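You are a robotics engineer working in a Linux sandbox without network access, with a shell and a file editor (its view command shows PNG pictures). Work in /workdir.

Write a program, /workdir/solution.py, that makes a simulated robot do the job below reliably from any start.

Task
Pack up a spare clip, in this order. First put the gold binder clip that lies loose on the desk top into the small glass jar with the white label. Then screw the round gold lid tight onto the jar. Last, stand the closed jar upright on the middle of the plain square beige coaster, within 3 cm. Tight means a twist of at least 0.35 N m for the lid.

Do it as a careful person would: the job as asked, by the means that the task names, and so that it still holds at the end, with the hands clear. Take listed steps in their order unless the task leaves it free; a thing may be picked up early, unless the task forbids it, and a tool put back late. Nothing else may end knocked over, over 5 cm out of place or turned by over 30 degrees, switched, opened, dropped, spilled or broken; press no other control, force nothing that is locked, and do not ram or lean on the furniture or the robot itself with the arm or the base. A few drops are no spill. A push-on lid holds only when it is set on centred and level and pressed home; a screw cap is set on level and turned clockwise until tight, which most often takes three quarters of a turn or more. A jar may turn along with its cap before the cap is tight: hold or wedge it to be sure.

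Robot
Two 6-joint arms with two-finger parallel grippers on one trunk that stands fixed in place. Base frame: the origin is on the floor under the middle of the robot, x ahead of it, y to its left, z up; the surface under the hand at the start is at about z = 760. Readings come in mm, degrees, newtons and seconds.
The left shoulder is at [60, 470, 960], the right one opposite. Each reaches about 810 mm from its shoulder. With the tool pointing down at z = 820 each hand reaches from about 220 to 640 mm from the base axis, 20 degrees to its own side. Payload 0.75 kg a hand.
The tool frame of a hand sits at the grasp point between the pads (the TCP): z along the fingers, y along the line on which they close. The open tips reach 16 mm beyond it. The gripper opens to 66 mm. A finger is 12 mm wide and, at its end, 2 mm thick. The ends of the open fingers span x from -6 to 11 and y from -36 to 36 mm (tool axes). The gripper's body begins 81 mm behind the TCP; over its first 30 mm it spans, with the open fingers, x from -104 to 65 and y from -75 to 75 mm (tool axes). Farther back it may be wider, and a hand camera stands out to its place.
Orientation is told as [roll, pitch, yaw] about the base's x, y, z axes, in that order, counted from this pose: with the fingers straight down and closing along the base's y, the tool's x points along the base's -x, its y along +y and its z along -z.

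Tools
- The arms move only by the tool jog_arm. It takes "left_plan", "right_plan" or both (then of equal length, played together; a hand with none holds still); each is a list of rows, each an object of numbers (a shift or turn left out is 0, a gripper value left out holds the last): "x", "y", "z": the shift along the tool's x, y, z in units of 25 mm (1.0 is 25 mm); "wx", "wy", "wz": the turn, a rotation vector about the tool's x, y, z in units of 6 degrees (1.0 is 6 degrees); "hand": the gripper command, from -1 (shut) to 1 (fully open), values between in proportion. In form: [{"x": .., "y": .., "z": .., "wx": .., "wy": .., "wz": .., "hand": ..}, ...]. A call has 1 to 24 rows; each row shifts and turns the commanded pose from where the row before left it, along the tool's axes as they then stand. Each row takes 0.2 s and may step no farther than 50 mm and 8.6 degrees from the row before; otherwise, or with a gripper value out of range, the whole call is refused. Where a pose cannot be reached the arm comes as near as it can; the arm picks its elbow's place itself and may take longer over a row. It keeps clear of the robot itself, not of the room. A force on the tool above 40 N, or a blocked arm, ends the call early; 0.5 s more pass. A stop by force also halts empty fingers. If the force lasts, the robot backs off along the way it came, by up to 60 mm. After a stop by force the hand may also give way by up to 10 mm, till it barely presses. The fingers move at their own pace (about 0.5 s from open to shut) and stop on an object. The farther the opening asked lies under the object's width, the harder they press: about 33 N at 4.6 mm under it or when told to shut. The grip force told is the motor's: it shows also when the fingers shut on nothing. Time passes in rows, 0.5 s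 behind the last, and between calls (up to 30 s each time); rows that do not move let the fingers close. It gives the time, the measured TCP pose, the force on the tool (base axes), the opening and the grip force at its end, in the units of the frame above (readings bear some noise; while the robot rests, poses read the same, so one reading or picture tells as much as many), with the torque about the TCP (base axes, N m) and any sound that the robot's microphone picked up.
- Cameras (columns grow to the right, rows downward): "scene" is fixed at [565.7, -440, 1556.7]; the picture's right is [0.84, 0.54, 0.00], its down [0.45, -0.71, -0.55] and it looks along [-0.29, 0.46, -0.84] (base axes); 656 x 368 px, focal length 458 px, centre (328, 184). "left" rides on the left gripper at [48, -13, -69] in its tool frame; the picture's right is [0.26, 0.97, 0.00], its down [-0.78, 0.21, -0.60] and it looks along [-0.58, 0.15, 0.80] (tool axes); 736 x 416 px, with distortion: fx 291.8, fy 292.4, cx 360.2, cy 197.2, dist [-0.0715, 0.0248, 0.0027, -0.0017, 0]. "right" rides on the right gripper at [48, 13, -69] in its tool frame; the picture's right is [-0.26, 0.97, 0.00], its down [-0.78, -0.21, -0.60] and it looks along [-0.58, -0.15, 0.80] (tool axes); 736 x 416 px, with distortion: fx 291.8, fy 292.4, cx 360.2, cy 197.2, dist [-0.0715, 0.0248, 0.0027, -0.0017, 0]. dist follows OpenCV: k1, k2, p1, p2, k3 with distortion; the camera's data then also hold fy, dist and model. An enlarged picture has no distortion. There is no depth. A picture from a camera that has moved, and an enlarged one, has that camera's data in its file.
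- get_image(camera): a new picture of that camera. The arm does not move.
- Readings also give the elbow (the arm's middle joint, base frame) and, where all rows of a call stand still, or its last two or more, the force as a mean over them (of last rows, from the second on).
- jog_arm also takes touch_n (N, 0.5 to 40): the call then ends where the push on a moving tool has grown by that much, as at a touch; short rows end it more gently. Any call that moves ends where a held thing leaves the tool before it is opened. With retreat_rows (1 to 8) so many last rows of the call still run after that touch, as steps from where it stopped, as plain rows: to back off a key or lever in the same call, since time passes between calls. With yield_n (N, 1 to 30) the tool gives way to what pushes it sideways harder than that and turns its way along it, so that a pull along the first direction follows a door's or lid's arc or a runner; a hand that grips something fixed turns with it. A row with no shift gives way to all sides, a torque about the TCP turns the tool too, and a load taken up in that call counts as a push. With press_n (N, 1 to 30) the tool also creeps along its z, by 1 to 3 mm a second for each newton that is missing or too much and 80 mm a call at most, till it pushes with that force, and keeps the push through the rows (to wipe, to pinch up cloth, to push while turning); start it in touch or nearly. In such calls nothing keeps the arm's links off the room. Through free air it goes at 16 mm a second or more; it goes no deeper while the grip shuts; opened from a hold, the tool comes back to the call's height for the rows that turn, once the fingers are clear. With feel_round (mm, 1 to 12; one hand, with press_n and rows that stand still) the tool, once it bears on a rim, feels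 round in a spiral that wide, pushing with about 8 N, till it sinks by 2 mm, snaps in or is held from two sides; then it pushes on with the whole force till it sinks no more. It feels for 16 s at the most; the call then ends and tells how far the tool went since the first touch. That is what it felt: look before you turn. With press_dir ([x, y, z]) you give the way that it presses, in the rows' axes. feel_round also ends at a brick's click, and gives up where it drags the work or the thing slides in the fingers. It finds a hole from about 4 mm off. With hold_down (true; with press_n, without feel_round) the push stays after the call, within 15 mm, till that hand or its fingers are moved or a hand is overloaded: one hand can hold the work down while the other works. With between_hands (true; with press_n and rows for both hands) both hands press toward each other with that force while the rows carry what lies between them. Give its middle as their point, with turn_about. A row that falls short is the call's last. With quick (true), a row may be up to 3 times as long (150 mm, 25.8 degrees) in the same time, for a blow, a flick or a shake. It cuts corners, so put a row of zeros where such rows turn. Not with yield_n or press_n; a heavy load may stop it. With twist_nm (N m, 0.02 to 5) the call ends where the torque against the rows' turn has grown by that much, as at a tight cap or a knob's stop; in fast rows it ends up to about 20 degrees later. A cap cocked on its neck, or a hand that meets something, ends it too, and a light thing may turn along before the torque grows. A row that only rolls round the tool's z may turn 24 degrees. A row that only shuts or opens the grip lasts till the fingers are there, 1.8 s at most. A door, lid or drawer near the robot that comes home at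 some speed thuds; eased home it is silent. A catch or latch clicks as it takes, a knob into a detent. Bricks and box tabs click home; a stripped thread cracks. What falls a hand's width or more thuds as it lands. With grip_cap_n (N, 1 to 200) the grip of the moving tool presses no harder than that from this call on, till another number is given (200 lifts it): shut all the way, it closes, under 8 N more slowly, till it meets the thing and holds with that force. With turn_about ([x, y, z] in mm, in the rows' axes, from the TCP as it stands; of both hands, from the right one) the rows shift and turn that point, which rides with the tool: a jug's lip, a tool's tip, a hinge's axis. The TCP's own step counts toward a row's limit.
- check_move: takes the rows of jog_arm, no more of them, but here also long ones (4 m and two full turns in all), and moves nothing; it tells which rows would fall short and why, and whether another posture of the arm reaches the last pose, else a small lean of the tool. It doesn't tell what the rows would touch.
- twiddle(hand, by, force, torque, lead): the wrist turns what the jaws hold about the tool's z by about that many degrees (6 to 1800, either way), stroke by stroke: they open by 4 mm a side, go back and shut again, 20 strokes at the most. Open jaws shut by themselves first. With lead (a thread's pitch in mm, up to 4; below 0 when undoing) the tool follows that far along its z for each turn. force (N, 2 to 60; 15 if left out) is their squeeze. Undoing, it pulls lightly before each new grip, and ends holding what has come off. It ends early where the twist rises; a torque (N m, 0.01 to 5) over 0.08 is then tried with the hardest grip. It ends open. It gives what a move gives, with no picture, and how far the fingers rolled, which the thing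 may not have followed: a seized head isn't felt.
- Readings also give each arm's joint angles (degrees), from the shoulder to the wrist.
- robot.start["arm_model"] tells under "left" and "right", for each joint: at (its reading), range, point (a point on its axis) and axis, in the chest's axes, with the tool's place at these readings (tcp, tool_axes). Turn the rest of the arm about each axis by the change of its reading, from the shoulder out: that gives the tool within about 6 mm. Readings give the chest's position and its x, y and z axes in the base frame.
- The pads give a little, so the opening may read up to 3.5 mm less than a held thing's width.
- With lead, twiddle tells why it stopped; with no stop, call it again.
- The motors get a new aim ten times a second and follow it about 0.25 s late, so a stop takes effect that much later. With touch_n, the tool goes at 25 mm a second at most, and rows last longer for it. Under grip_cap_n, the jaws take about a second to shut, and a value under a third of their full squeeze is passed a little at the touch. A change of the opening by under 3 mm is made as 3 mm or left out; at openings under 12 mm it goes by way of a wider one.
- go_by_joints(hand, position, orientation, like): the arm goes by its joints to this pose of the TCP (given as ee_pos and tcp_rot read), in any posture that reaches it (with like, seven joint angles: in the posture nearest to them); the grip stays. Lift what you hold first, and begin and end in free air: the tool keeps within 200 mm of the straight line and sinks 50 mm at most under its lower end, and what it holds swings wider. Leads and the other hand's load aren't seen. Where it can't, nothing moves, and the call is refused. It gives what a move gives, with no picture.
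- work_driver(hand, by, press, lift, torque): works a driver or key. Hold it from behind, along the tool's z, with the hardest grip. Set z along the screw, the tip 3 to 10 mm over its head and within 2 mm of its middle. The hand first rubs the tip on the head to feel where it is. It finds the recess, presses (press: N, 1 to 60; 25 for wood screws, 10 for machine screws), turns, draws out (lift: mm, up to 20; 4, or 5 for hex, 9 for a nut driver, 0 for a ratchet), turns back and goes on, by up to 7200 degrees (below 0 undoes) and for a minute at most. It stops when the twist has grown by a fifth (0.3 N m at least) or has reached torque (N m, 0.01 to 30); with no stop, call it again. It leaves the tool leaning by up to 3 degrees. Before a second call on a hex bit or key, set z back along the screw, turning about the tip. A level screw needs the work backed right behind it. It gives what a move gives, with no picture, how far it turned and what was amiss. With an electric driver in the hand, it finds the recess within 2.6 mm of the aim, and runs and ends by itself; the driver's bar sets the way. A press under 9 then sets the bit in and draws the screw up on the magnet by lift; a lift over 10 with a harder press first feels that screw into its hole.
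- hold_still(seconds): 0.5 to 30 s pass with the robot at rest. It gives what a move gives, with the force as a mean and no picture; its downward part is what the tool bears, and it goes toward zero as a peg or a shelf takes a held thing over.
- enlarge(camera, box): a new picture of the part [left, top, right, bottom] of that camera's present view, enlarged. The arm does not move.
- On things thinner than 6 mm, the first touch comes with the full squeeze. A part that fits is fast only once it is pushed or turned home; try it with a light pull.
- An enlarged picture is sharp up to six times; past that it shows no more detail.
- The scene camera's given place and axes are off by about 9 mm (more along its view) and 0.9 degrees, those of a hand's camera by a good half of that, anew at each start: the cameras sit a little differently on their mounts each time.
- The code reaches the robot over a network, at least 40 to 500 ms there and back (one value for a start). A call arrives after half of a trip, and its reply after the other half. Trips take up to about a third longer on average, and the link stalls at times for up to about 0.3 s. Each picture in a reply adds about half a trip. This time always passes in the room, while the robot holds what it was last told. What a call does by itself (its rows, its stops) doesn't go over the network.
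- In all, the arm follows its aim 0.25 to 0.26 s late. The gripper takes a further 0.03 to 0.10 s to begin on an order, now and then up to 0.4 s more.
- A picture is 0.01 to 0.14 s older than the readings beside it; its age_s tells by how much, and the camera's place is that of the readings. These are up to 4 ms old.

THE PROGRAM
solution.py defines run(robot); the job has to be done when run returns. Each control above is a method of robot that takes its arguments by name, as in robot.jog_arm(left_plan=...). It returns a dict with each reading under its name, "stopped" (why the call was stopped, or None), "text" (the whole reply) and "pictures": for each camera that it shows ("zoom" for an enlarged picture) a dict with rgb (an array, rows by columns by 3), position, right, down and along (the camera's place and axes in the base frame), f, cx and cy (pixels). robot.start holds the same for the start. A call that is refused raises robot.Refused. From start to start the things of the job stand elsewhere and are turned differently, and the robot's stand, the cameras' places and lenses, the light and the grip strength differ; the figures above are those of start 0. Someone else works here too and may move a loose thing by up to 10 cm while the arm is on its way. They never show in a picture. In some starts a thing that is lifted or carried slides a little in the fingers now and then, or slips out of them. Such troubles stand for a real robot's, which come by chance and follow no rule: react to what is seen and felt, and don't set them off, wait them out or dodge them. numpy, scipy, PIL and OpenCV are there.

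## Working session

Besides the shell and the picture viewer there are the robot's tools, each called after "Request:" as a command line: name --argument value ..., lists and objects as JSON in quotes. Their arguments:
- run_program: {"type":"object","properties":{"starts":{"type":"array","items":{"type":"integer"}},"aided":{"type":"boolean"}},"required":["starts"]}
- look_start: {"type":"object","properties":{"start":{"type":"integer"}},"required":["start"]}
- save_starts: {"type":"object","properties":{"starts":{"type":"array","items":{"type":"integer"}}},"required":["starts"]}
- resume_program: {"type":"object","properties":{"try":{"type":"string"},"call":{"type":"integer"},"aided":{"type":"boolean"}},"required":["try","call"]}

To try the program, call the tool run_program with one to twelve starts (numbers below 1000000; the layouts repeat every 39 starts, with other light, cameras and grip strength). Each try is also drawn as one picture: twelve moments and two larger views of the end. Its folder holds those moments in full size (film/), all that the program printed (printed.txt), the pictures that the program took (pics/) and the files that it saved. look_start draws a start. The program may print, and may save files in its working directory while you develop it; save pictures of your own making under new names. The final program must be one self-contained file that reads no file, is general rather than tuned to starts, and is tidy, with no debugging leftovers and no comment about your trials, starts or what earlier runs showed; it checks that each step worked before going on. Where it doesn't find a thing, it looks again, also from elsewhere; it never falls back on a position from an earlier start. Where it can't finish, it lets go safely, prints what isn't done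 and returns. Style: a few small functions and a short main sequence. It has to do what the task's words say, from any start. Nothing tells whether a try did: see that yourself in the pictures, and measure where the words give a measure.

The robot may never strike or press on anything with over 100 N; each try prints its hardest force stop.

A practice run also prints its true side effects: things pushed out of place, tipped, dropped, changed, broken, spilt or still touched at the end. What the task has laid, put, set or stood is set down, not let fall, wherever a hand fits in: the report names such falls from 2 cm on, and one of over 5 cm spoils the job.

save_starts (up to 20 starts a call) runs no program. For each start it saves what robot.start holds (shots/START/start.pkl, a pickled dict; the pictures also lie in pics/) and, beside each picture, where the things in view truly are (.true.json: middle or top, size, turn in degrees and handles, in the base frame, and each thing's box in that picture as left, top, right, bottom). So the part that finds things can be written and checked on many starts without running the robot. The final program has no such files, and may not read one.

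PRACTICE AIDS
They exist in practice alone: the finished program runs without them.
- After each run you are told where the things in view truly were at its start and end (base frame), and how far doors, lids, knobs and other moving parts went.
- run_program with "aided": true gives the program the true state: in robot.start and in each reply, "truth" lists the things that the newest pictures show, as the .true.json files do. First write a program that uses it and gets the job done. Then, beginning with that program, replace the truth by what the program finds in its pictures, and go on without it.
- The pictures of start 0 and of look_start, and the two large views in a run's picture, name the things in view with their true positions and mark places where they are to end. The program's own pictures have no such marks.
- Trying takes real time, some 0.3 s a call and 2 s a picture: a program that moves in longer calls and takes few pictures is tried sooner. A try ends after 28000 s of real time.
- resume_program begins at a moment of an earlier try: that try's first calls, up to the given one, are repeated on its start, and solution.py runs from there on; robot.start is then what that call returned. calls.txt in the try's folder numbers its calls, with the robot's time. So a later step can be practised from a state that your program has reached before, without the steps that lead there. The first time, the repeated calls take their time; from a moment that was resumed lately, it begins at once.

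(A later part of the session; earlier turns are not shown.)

Request:
run_program --starts '[51707,77022,140203,263170,388011,402335,519883,604422,733019,815550,902114,987654]'

```text
start 51707: the program ran to its end; ended at 427 s after 255 calls; force stops 0; side effects: none; picture: runs/036_start51707/film.png
truly, at the start (base frame, mm): binder clip middle [312.0, -170.0, 768.0], turned -29.0 degrees; bead jar top [350.0, -54.0, 764.0], turned -50.0 degrees; clip jar middle [350.0, -54.0, 804.0], turned -50.0 degrees; chipboard blank middle [410.0, -173.0, 762.0], turned -10.0 degrees; lid middle [470.0, 140.0, 767.0], turned -90.0 degrees; rubber stamp middle [540.0, 260.0, 792.0], turned -90.0 degrees; chipboard divider middle [615.0, 6.0, 761.0], turned -90.0 degrees; chipboard divider middle [615.0, 116.0, 761.0], turned -88.0 degrees; washi tape roll middle [550.0, -220.0, 767.0], turned -90.0 degrees; chipboard divider middle [615.0, -104.0, 761.0], turned -92.0 degrees; ink pad lid middle [540.0, 360.0, 776.0], turned -90.0 degrees; ink pad middle [540.0, 360.0, 768.0], turned -90.0 degrees
truly, at the end (base frame, mm): binder clip middle [413.0, -176.0, 783.0], turned -162.0 degrees; bead jar top [414.0, -175.0, 768.0], turned -44.0 degrees; clip jar middle [414.0, -175.0, 808.0], turned -44.0 degrees; chipboard blank middle [410.0, -173.0, 762.0], turned -10.0 degrees; lid middle [414.0, -175.0, 848.0], turned -20.0 degrees; ink pad lid middle [540.0, 360.0, 776.0], turned -90.0 degrees; rubber stamp middle [540.0, 260.0, 792.0], turned -90.0 degrees; ink pad middle [540.0, 360.0, 768.0], turned -90.0 degrees; washi tape roll middle [550.0, -220.0, 767.0], turned -90.0 degrees; ink pad lid middle [540.0, 470.0, 776.0], turned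 -90.0 degrees; ink pad middle [540.0, 470.0, 768.0], turned -90.0 degrees; ink blending tool middle [540.0, 560.0, 795.0], turned -90.0 degrees; paint brush middle [280.0, 700.0, 764.0], turned -90.0 degrees; sponge middle [495.0, 645.0, 776.0]
The lid is tightened to 0.46 N m.
The jar stands 2 mm from the coaster's middle.
Done.

start 77022: the program ran to its end; ended at 501 s after 257 calls; force stops 0; side effects: none; picture: runs/036_start77022/film.png
truly, at the start (base frame, mm): binder clip middle [338.0, -146.0, 768.0], turned -94.0 degrees; bead jar top [464.0, -103.0, 764.0], turned 122.0 degrees; clip jar middle [464.0, -103.0, 804.0], turned 122.0 degrees; chipboard blank middle [480.0, -222.0, 762.0], turned 18.0 degrees; lid middle [470.0, 40.0, 767.0], turned -90.0 degrees; rubber stamp middle [540.0, 160.0, 792.0], turned -90.0 degrees; washi tape roll middle [550.0, -320.0, 767.0], turned -90.0 degrees; ink pad lid middle [540.0, 260.0, 776.0], turned -90.0 degrees; chipboard divider middle [615.0, 16.0, 761.0], turned -88.0 degrees; ink pad middle [540.0, 260.0, 768.0], turned -90.0 degrees
truly, at the end (base frame, mm): binder clip middle [484.0, -224.0, 783.0], turned 87.0 degrees; bead jar top [484.0, -225.0, 768.0], turned 122.0 degrees; clip jar middle [484.0, -225.0, 808.0], turned 122.0 degrees; chipboard blank middle [480.0, -222.0, 762.0], turned 18.0 degrees; lid middle [484.0, -225.0, 848.0], turned -18.0 degrees; ink pad lid middle [540.0, 370.0, 776.0], turned -90.0 degrees; paint brush middle [280.0, 600.0, 764.0], turned -90.0 degrees; ink pad middle [540.0, 370.0, 768.0], turned -90.0 degrees; ink pad lid middle [540.0, 260.0, 776.0], turned -90.0 degrees; washi tape roll middle [550.0, -320.0, 767.0], turned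 -90.0 degrees; ink pad middle [540.0, 260.0, 768.0], turned -90.0 degrees; ink blending tool middle [540.0, 460.0, 795.0], turned -90.0 degrees; rubber stamp middle [540.0, 160.0, 792.0], turned -90.0 degrees; chipboard divider middle [615.0, -204.0, 761.0], turned -92.0 degrees
truly, parts that move: hutch drawer slides from 0 (shut) to 164 (open) mm: 0 at the start, 0 to 0 on the way, 0 at the end
The lid is tightened to 0.47 N m.
The jar stands 1 mm from the coaster's middle.
Done.

start 140203: the program ran to its end; ended at 425 s after 258 calls; force stops 0; side effects: none; picture: runs/036_start140203/film.png
truly, at the start (base frame, mm): binder clip middle [383.0, -24.0, 768.0], turned 1.0 degrees; bead jar top [425.0, 137.0, 764.0], turned 30.0 degrees; clip jar middle [425.0, 137.0, 804.0], turned 30.0 degrees; chipboard blank middle [479.0, -140.0, 762.0], turned -140.0 degrees; washi tape roll middle [600.0, -170.0, 767.0], turned -90.0 degrees; lid middle [520.0, 190.0, 767.0], turned -90.0 degrees; chipboard divider middle [665.0, -54.0, 761.0], turned -92.0 degrees; chipboard divider middle [665.0, 56.0, 761.0], turned -90.0 degrees
truly, at the end (base frame, mm): binder clip middle [479.0, -140.0, 783.0], turned -179.0 degrees; bead jar top [477.0, -140.0, 768.0], turned 27.0 degrees; clip jar middle [477.0, -140.0, 808.0], turned 27.0 degrees; chipboard blank middle [479.0, -140.0, 762.0], turned -140.0 degrees; lid middle [477.0, -140.0, 848.0], turned -33.0 degrees; rubber stamp middle [590.0, 310.0, 792.0], turned -90.0 degrees; ink pad lid middle [590.0, 410.0, 776.0], turned -90.0 degrees; ink pad middle [590.0, 410.0, 768.0], turned -90.0 degrees; ink pad lid middle [590.0, 520.0, 776.0], turned -90.0 degrees; ink pad middle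 [590.0, 520.0, 768.0], turned -90.0 degrees; washi tape roll middle [600.0, -170.0, 767.0], turned -90.0 degrees
truly, parts that move: hutch drawer slides from 0 (shut) to 164 (open) mm: 0 at the start, 0 to 0 on the way, 0 at the end
The lid is tightened to 0.50 N m.
The jar stands 4 mm from the coaster's middle.
Done.

start 263170: the program ran to its end; ended at 476 s after 257 calls; force stops 0; side effects: none; picture: runs/036_start263170/film.png
truly, at the start (base frame, mm): binder clip middle [383.0, -24.0, 768.0], turned 1.0 degrees; clip jar middle [425.0, 137.0, 804.0], turned 29.0 degrees; chipboard blank middle [479.0, -140.0, 762.0], turned -140.0 degrees; lid middle [520.0, 190.0, 767.0], turned -90.0 degrees; rubber stamp middle [590.0, 310.0, 792.0], turned -90.0 degrees; ink pad lid middle [590.0, 410.0, 776.0], turned -90.0 degrees; ink pad middle [590.0, 410.0, 768.0], turned -90.0 degrees; washi tape roll middle [600.0, -170.0, 767.0], turned -90.0 degrees
truly, at the end (base frame, mm): binder clip middle [486.0, -134.0, 783.0], turned -160.0 degrees; bead jar top [479.0, -140.0, 768.0], turned 29.0 degrees; clip jar middle [479.0, -140.0, 808.0], turned 29.0 degrees; chipboard blank middle [479.0, -140.0, 762.0], turned -140.0 degrees; lid middle [479.0, -140.0, 848.0], turned -35.0 degrees; rubber stamp middle [590.0, 310.0, 792.0], turned -90.0 degrees; ink pad lid middle [590.0, 410.0, 776.0], turned -90.0 degrees; ink pad middle [590.0, 410.0, 768.0], turned -90.0 degrees; ink pad lid middle [590.0, 520.0, 776.0], turned -90.0 degrees; ink pad middle [590.0, 520.0, 768.0], turned -90.0 degrees; washi tape roll middle [600.0, -170.0, 767.0], turned -90.0 degrees
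truly, parts that move: hutch drawer slides from 0 (shut) to 164 (open) mm: 0 at the start, 0 to 0 on the way, 0 at the end; embosser button slides from 0 (shut) to 7 (open) mm: -0 at the start, -0 to -0 on the way, -0 at the end
The lid is tightened to 0.51 N m.
The jar stands 1 mm from the coaster's middle.
Done.

start 388011: the program ran to its end; ended at 474 s after 288 calls; force stops 0; side effects: none; picture: runs/036_start388011/film.png
truly, at the start (base frame, mm): binder clip middle [350.0, 40.0, 768.0], turned 165.0 degrees; bead jar top [447.0, -10.0, 764.0], turned -160.0 degrees; clip jar middle [447.0, -10.0, 804.0], turned -160.0 degrees; chipboard blank middle [439.0, -181.0, 762.0], turned -76.0 degrees; washi tape roll middle [550.0, -220.0, 767.0], turned -90.0 degrees; lid middle [470.0, 140.0, 767.0], turned -90.0 degrees; chipboard divider middle [615.0, -104.0, 761.0], turned -92.0 degrees; chipboard divider middle [615.0, 6.0, 761.0], turned -90.0 degrees; rubber stamp middle [540.0, 260.0, 792.0], turned -90.0 degrees
truly, at the end (base frame, mm): binder clip middle [439.0, -178.0, 783.0], turned 81.0 degrees; bead jar top [442.0, -178.0, 768.0], turned -163.0 degrees; clip jar middle [442.0, -178.0, 808.0], turned -163.0 degrees; chipboard blank middle [439.0, -181.0, 762.0], turned -76.0 degrees; lid middle [442.0, -178.0, 848.0], turned -28.0 degrees; ink pad lid middle [540.0, 360.0, 776.0], turned -90.0 degrees; rubber stamp middle [540.0, 260.0, 792.0], turned -90.0 degrees; ink pad middle [540.0, 360.0, 768.0], turned -90.0 degrees; washi tape roll middle [550.0, -220.0, 767.0], turned -90.0 degrees; ink pad lid middle [540.0, 470.0, 776.0], turned -90.0 degrees; ink pad middle [540.0, 470.0, 768.0], turned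 -90.0 degrees; ink blending tool middle [540.0, 560.0, 795.0], turned -90.0 degrees; paint brush middle [280.0, 700.0, 764.0], turned -90.0 degrees; sponge middle [495.0, 645.0, 776.0]
truly, parts that move: hutch drawer slides from 0 (shut) to 164 (open) mm: 0 at the start, 0 to 0 on the way, 0 at the end; stapler arm turns from 0 (shut) to 9 (open) degrees: -0 at the start, -0 to -0 on the way, -0 at the end
Retreating: the clip is not where it was
The lid is tightened to 0.46 N m.
The jar stands 2 mm from the coaster's middle.
Done.

start 402335: the program ran to its end; ended at 431 s after 269 calls; force stops 0; side effects: none; picture: runs/036_start402335/film.png
truly, at the start (base frame, mm): binder clip middle [325.0, -17.0, 768.0], turned -30.0 degrees; bead jar top [431.0, 84.0, 764.0], turned -135.0 degrees; clip jar middle [431.0, 84.0, 804.0], turned -135.0 degrees; chipboard blank middle [435.0, -102.0, 762.0], turned -104.0 degrees; lid middle [470.0, 190.0, 767.0], turned -90.0 degrees; washi tape roll middle [550.0, -170.0, 767.0], turned -90.0 degrees; rubber stamp middle [540.0, 310.0, 792.0], turned -90.0 degrees; chipboard divider middle [615.0, -54.0, 761.0], turned -92.0 degrees; ink pad lid middle [540.0, 410.0, 776.0], turned -90.0 degrees; chipboard divider middle [615.0, 56.0, 761.0], turned -90.0 degrees; ink pad middle [540.0, 410.0, 768.0], turned -90.0 degrees; chipboard divider middle [615.0, 166.0, 761.0], turned -88.0 degrees; ink pad lid middle [540.0, 520.0, 776.0], turned -90.0 degrees; ink pad middle [540.0, 520.0, 768.0], turned -90.0 degrees; day planner pad middle [665.0, 350.0, 764.0], turned -90.0 degrees
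truly, at the end (base frame, mm): binder clip middle [438.0, -105.0, 783.0], turned 179.0 degrees; bead jar top [435.0, -105.0, 768.0], turned -136.0 degrees; clip jar middle [435.0, -105.0, 808.0], turned -136.0 degrees; chipboard blank middle [435.0, -102.0, 762.0], turned -104.0 degrees; lid middle [435.0, -105.0, 848.0], turned -47.0 degrees; rubber stamp middle [540.0, 310.0, 792.0], turned -90.0 degrees; ink pad lid middle [540.0, 410.0, 776.0], turned -90.0 degrees; ink pad middle [540.0, 410.0, 768.0], turned -90.0 degrees; ink pad lid middle [540.0, 520.0, 776.0], turned -90.0 degrees; washi tape roll middle [550.0, -170.0, 767.0], turned -90.0 degrees; ink pad middle [540.0, 520.0, 768.0], turned -90.0 degrees; ink blending tool middle [540.0, 610.0, 795.0], turned -90.0 degrees
truly, parts that move: hutch drawer slides from 0 (shut) to 164 (open) mm: 0 at the start, 0 to 0 on the way, 0 at the end; stapler arm turns from 0 (shut) to 9 (open) degrees: -0 at the start, -0 to -0 on the way, -0 at the end
The lid is tightened to 0.52 N m.
The jar stands 4 mm from the coaster's middle.
Done.

start 519883: the program ran to its end; ended at 460 s after 291 calls; force stops 0; side effects: none; picture: runs/036_start519883/film.png
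truly, at the start (base frame, mm): binder clip middle [469.0, -106.0, 768.0], turned -38.0 degrees; bead jar top [457.0, 53.0, 764.0], turned 172.0 degrees; clip jar middle [457.0, 53.0, 804.0], turned 172.0 degrees; chipboard blank middle [371.0, -161.0, 762.0], turned -152.0 degrees; lid middle [470.0, 140.0, 767.0], turned -90.0 degrees; rubber stamp middle [540.0, 260.0, 792.0], turned -90.0 degrees; washi tape roll middle [550.0, -220.0, 767.0], turned -90.0 degrees; chipboard divider middle [615.0, 116.0, 761.0], turned -88.0 degrees; ink pad lid middle [540.0, 360.0, 776.0], turned -90.0 degrees; ink pad middle [540.0, 360.0, 768.0], turned -90.0 degrees; chipboard divider middle [615.0, 6.0, 761.0], turned -90.0 degrees; chipboard divider middle [615.0, -104.0, 761.0], turned -92.0 degrees; day planner pad middle [665.0, 300.0, 764.0], turned -90.0 degrees
truly, at the end (base frame, mm): binder clip middle [371.0, -162.0, 776.0], turned 174.0 degrees; bead jar top [368.0, -163.0, 768.0], turned 167.0 degrees; clip jar middle [368.0, -163.0, 808.0], turned 167.0 degrees; chipboard blank middle [371.0, -161.0, 762.0], turned -152.0 degrees; lid middle [368.0, -163.0, 848.0], turned -28.0 degrees; ink pad lid middle [540.0, 360.0, 776.0], turned -90.0 degrees; rubber stamp middle [540.0, 260.0, 792.0], turned -90.0 degrees; ink pad middle [540.0, 360.0, 768.0], turned -90.0 degrees; ink pad lid middle [540.0, 470.0, 776.0], turned -90.0 degrees; washi tape roll middle [550.0, -220.0, 767.0], turned -90.0 degrees; ink pad middle [540.0, 470.0, 768.0], turned -90.0 degrees; ink blending tool middle [540.0, 560.0, 795.0], turned -90.0 degrees; paint brush middle [280.0, 700.0, 764.0], turned -90.0 degrees; sponge middle [495.0, 645.0, 776.0]
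truly, parts that move: hutch drawer slides from 0 (shut) to 164 (open) mm: 0 at the start, 0 to 0 on the way, 0 at the end; stapler arm turns from 0 (shut) to 9 (open) degrees: -0 at the start, -0 to -0 on the way, -0 at the end
The lid is tightened to 0.45 N m.
Retreating: the right arm was stopped: stopped in row 9 (right hand): the held thing left the tool; the commanded pose is now the measured one
The jar stands 5 mm from the coaster's middle.
Done.

start 604422: the program ran to its end; ended at 509 s after 311 calls; force stops 0; side effects: none; picture: runs/036_start604422/film.png
truly, at the start (base frame, mm): binder clip middle [350.0, 40.0, 768.0], turned 165.0 degrees; bead jar top [447.0, -10.0, 764.0], turned -160.0 degrees; clip jar middle [447.0, -10.0, 804.0], turned -160.0 degrees; chipboard blank middle [439.0, -181.0, 762.0], turned -76.0 degrees; lid middle [470.0, 140.0, 767.0], turned -90.0 degrees; rubber stamp middle [540.0, 260.0, 792.0], turned -90.0 degrees; washi tape roll middle [550.0, -220.0, 767.0], turned -90.0 degrees; ink pad lid middle [540.0, 360.0, 776.0], turned -90.0 degrees; ink pad middle [540.0, 360.0, 768.0], turned -90.0 degrees; chipboard divider middle [615.0, 116.0, 761.0], turned -88.0 degrees
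truly, at the end (base frame, mm): binder clip middle [438.0, -191.0, 783.0], turned 9.0 degrees; bead jar top [439.0, -184.0, 768.0], turned -163.0 degrees; clip jar middle [439.0, -184.0, 808.0], turned -163.0 degrees; chipboard blank middle [439.0, -181.0, 762.0], turned -76.0 degrees; lid middle [439.0, -184.0, 848.0], turned -29.0 degrees; ink pad lid middle [540.0, 360.0, 776.0], turned -90.0 degrees; rubber stamp middle [540.0, 260.0, 792.0], turned -90.0 degrees; ink pad middle [540.0, 360.0, 768.0], turned -90.0 degrees; ink pad lid middle [540.0, 470.0, 776.0], turned -90.0 degrees; washi tape roll middle [550.0, -220.0, 767.0], turned -90.0 degrees; ink blending tool middle [540.0, 560.0, 795.0], turned -90.0 degrees; paint brush middle [280.0, 700.0, 764.0], turned -90.0 degrees; sponge middle [495.0, 645.0, 776.0]
truly, parts that move: stapler arm turns from 0 (shut) to 9 (open) degrees: -0 at the start, -0 to -0 on the way, -0 at the end; hutch drawer slides from 0 (shut) to 164 (open) mm: 0 at the start, 0 to 0 on the way, 0 at the end
The lid is tightened to 0.49 N m.
Retreating: the right arm was stopped: stopped in row 5 (right hand): the held thing left the tool; the commanded pose is now the measured one
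Retreating: the right arm was stopped: stopped in row 16 (right hand): the held thing left the tool; the commanded pose is now the measured one
The jar stands 5 mm from the coaster's middle.
Done.

start 733019: the program ran to its end; ended at 403 s after 261 calls; force stops 0; side effects: none; picture: runs/036_start733019/film.png
truly, at the start (base frame, mm): binder clip middle [303.0, -12.0, 768.0], turned 108.0 degrees; bead jar top [537.0, -4.0, 764.0], turned 179.0 degrees; clip jar middle [537.0, -4.0, 804.0], turned 179.0 degrees; chipboard blank middle [501.0, -198.0, 762.0], turned 8.0 degrees; lid middle [520.0, 190.0, 767.0], turned -90.0 degrees; washi tape roll middle [600.0, -170.0, 767.0], turned -90.0 degrees
truly, at the end (base frame, mm): binder clip middle [504.0, -206.0, 783.0], turned -114.0 degrees; clip jar middle [502.0, -199.0, 808.0], turned 180.0 degrees; chipboard blank middle [501.0, -198.0, 762.0], turned 8.0 degrees; lid middle [502.0, -199.0, 848.0], turned -34.0 degrees; rubber stamp middle [590.0, 310.0, 792.0], turned -90.0 degrees; ink pad lid middle [590.0, 410.0, 776.0], turned -90.0 degrees; ink pad middle [590.0, 410.0, 768.0], turned -90.0 degrees; ink pad lid middle [590.0, 520.0, 776.0], turned -90.0 degrees; washi tape roll middle [600.0, -170.0, 767.0], turned -90.0 degrees; ink pad middle [590.0, 520.0, 768.0], turned -90.0 degrees
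truly, parts that move: stapler arm turns from 0 (shut) to 9 (open) degrees: -0 at the start, -0 to -0 on the way, -0 at the end; embosser button slides from 0 (shut) to 7 (open) mm: -0 at the start, -0 to -0 on the way, -0 at the end; hutch drawer slides from 0 (shut) to 164 (open) mm: 0 at the start, 0 to 0 on the way, 0 at the end
The lid is tightened to 0.47 N m.
The jar stands 2 mm from the coaster's middle.
Done.

start 815550: the program ran to its end; ended at 442 s after 260 calls; force stops 0; side effects: none; picture: runs/036_start815550/film.png
truly, at the start (base frame, mm): binder clip middle [321.0, -83.0, 768.0], turned -102.0 degrees; bead jar top [481.0, 36.0, 764.0], turned -125.0 degrees; clip jar middle [481.0, 36.0, 804.0], turned -125.0 degrees; chipboard blank middle [478.0, -128.0, 762.0], turned 0.0 degrees; lid middle [470.0, 140.0, 767.0], turned -90.0 degrees; washi tape roll middle [550.0, -220.0, 767.0], turned -90.0 degrees; rubber stamp middle [540.0, 260.0, 792.0], turned -90.0 degrees; chipboard divider middle [615.0, 116.0, 761.0], turned -88.0 degrees; chipboard divider middle [615.0, -104.0, 761.0], turned -92.0 degrees; chipboard divider middle [615.0, 6.0, 761.0], turned -90.0 degrees; ink pad lid middle [540.0, 360.0, 776.0], turned -90.0 degrees; ink pad middle [540.0, 360.0, 768.0], turned -90.0 degrees
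truly, at the end (base frame, mm): binder clip middle [480.0, -143.0, 783.0], turned 152.0 degrees; bead jar top [484.0, -136.0, 768.0], turned -126.0 degrees; clip jar middle [484.0, -136.0, 808.0], turned -126.0 degrees; chipboard blank middle [478.0, -128.0, 762.0], turned 0.0 degrees; lid middle [484.0, -136.0, 848.0], turned -28.0 degrees; ink pad lid middle [540.0, 360.0, 776.0], turned -90.0 degrees; rubber stamp middle [540.0, 260.0, 792.0], turned -90.0 degrees; ink pad middle [540.0, 360.0, 768.0], turned -90.0 degrees; washi tape roll middle [550.0, -220.0, 767.0], turned -90.0 degrees; ink pad lid middle [540.0, 470.0, 776.0], turned -90.0 degrees; ink pad middle [540.0, 470.0, 768.0], turned -90.0 degrees; sponge middle [495.0, 645.0, 776.0]
truly, parts that move: hutch drawer slides from 0 (shut) to 164 (open) mm: 0 at the start, 0 to 0 on the way, 0 at the end
The lid is tightened to 0.48 N m.
The jar stands 7 mm from the coaster's middle.
Done.

start 902114: the program ran to its end; ended at 512 s after 286 calls; force stops 0; side effects: none; picture: runs/036_start902114/film.png
truly, at the start (base frame, mm): binder clip middle [242.0, -30.0, 768.0], turned 45.0 degrees; bead jar top [351.0, 68.0, 764.0], turned -69.0 degrees; clip jar middle [351.0, 68.0, 804.0], turned -69.0 degrees; chipboard blank middle [471.0, -40.0, 762.0], turned 46.0 degrees; lid middle [470.0, 190.0, 767.0], turned -90.0 degrees; rubber stamp middle [540.0, 310.0, 792.0], turned -90.0 degrees; washi tape roll middle [550.0, -170.0, 767.0], turned -90.0 degrees; ink pad lid middle [540.0, 410.0, 776.0], turned -90.0 degrees; ink pad middle [540.0, 410.0, 768.0], turned -90.0 degrees; chipboard divider middle [615.0, 166.0, 761.0], turned -88.0 degrees; chipboard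 divider middle [615.0, -54.0, 761.0], turned -92.0 degrees; chipboard divider middle [615.0, 56.0, 761.0], turned -90.0 degrees; ink pad lid middle [540.0, 520.0, 776.0], turned -90.0 degrees; day planner pad middle [665.0, 350.0, 764.0], turned -90.0 degrees; ink pad middle [540.0, 520.0, 768.0], turned -90.0 degrees
truly, at the end (base frame, mm): binder clip middle [474.0, -41.0, 783.0], turned 166.0 degrees; bead jar top [472.0, -39.0, 768.0], turned -70.0 degrees; clip jar middle [472.0, -39.0, 808.0], turned -70.0 degrees; chipboard blank middle [471.0, -40.0, 762.0], turned 46.0 degrees; rubber stamp middle [540.0, 310.0, 792.0], turned -90.0 degrees; ink pad lid middle [540.0, 410.0, 776.0], turned -90.0 degrees; ink pad middle [540.0, 410.0, 768.0], turned -90.0 degrees; ink pad lid middle [540.0, 520.0, 776.0], turned -90.0 degrees; lid middle [472.0, -39.0, 848.0], turned -33.0 degrees; ink pad middle [540.0, 520.0, 768.0], turned -90.0 degrees; washi tape roll middle [550.0, -170.0, 767.0], turned -90.0 degrees; ink blending tool middle [540.0, 610.0, 795.0], turned -90.0 degrees
truly, parts that move: hutch drawer slides from 0 (shut) to 164 (open) mm: 0 at the start, 0 to 0 on the way, 0 at the end
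Retreating: the jar is not where it was
The lid is tightened to 0.50 N m.
The jar stands 3 mm from the coaster's middle.
Done.

start 987654: the program ran to its end; ended at 398 s after 243 calls; force stops 0; side effects: none; picture: runs/036_start987654/film.png
truly, at the start (base frame, mm): binder clip middle [301.0, -98.0, 768.0], turned 66.0 degrees; bead jar top [365.0, 99.0, 764.0], turned -166.0 degrees; clip jar middle [365.0, 99.0, 804.0], turned -166.0 degrees; chipboard blank middle [431.0, -190.0, 762.0], turned -175.0 degrees; lid middle [470.0, 140.0, 767.0], turned -90.0 degrees; rubber stamp middle [540.0, 260.0, 792.0], turned -90.0 degrees; washi tape roll middle [550.0, -220.0, 767.0], turned -90.0 degrees; ink pad lid middle [540.0, 360.0, 776.0], turned -90.0 degrees; ink pad middle [540.0, 360.0, 768.0], turned -90.0 degrees; chipboard divider middle [615.0, -104.0, 761.0], turned -92.0 degrees; chipboard divider middle [615.0, 6.0, 761.0], turned -90.0 degrees; ink pad lid middle [540.0, 470.0, 776.0], turned -90.0 degrees; chipboard divider middle [615.0, 116.0, 761.0], turned -88.0 degrees; ink pad middle [540.0, 470.0, 768.0], turned -90.0 degrees; day planner pad middle [665.0, 300.0, 764.0], turned -90.0 degrees; ink blending tool middle [540.0, 560.0, 795.0], turned -90.0 degrees
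truly, at the end (base frame, mm): binder clip middle [437.0, -202.0, 783.0], turned 157.0 degrees; bead jar top [439.0, -191.0, 768.0], turned -166.0 degrees; clip jar middle [439.0, -191.0, 808.0], turned -166.0 degrees; chipboard blank middle [431.0, -190.0, 762.0], turned -175.0 degrees; lid middle [439.0, -191.0, 848.0], turned -27.0 degrees; ink pad lid middle [540.0, 360.0, 776.0], turned -90.0 degrees; ink pad middle [540.0, 360.0, 768.0], turned -90.0 degrees; rubber stamp middle [540.0, 260.0, 792.0], turned -90.0 degrees; ink pad lid middle [540.0, 470.0, 776.0], turned -90.0 degrees; ink pad middle [540.0, 470.0, 768.0], turned -90.0 degrees; washi tape roll middle [550.0, -220.0, 767.0], turned -90.0 degrees; ink blending tool middle [540.0, 560.0, 795.0], turned -90.0 degrees; paint brush middle [280.0, 700.0, 764.0], turned -90.0 degrees; sponge middle [495.0, 645.0, 776.0]
The lid is tightened to 0.50 N m.
The jar stands 3 mm from the coaster's middle.
Done.
```

View /workdir/runs/036_start604422/film.png

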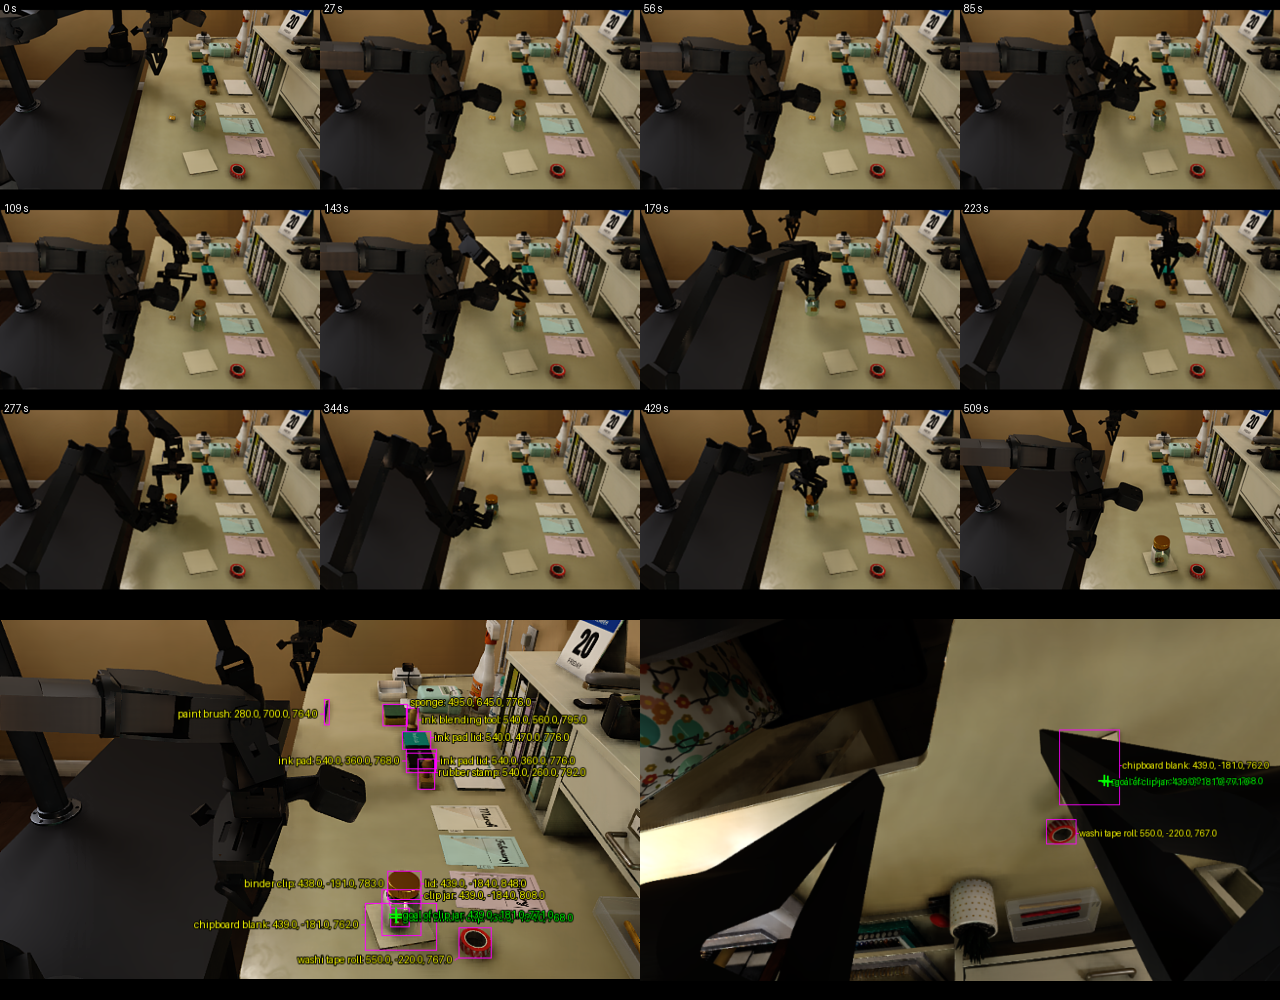

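```bash
cd /workdir; cmp solution.py runs/036_start604422/solution.py && cmp solution.py runs/035_start3006/solution.py && echo "same file as tried"; grep -nE "open\(|truth|pickle|imwrite|sys\.|/workdir" solution.py; cat runs/03[56]*/printed.txt | sed -E 's/row [0-9]+/row N/; s/; the commanded.*//' | grep -v "N m\|mm from" | sort | uniq -c; grep -l "left the tool" runs/03[56]*/printed.txt | wc -l; grep -h "N m" runs/03[56]*/printed.txt | sort | sed -n '1p;$p'
```

```text
same file as tried
     24 Done.
      1 Retreating: the clip is not where it was
      4 Retreating: the jar is not where it was
      2 Retreating: the left arm was stopped: stopped in row N (left hand): the held thing left the tool
      4 Retreating: the right arm was stopped: stopped in row N (right hand): the held thing left the tool
4
The lid is tightened to 0.43 N m.
The lid is tightened to 0.52 N m.
```

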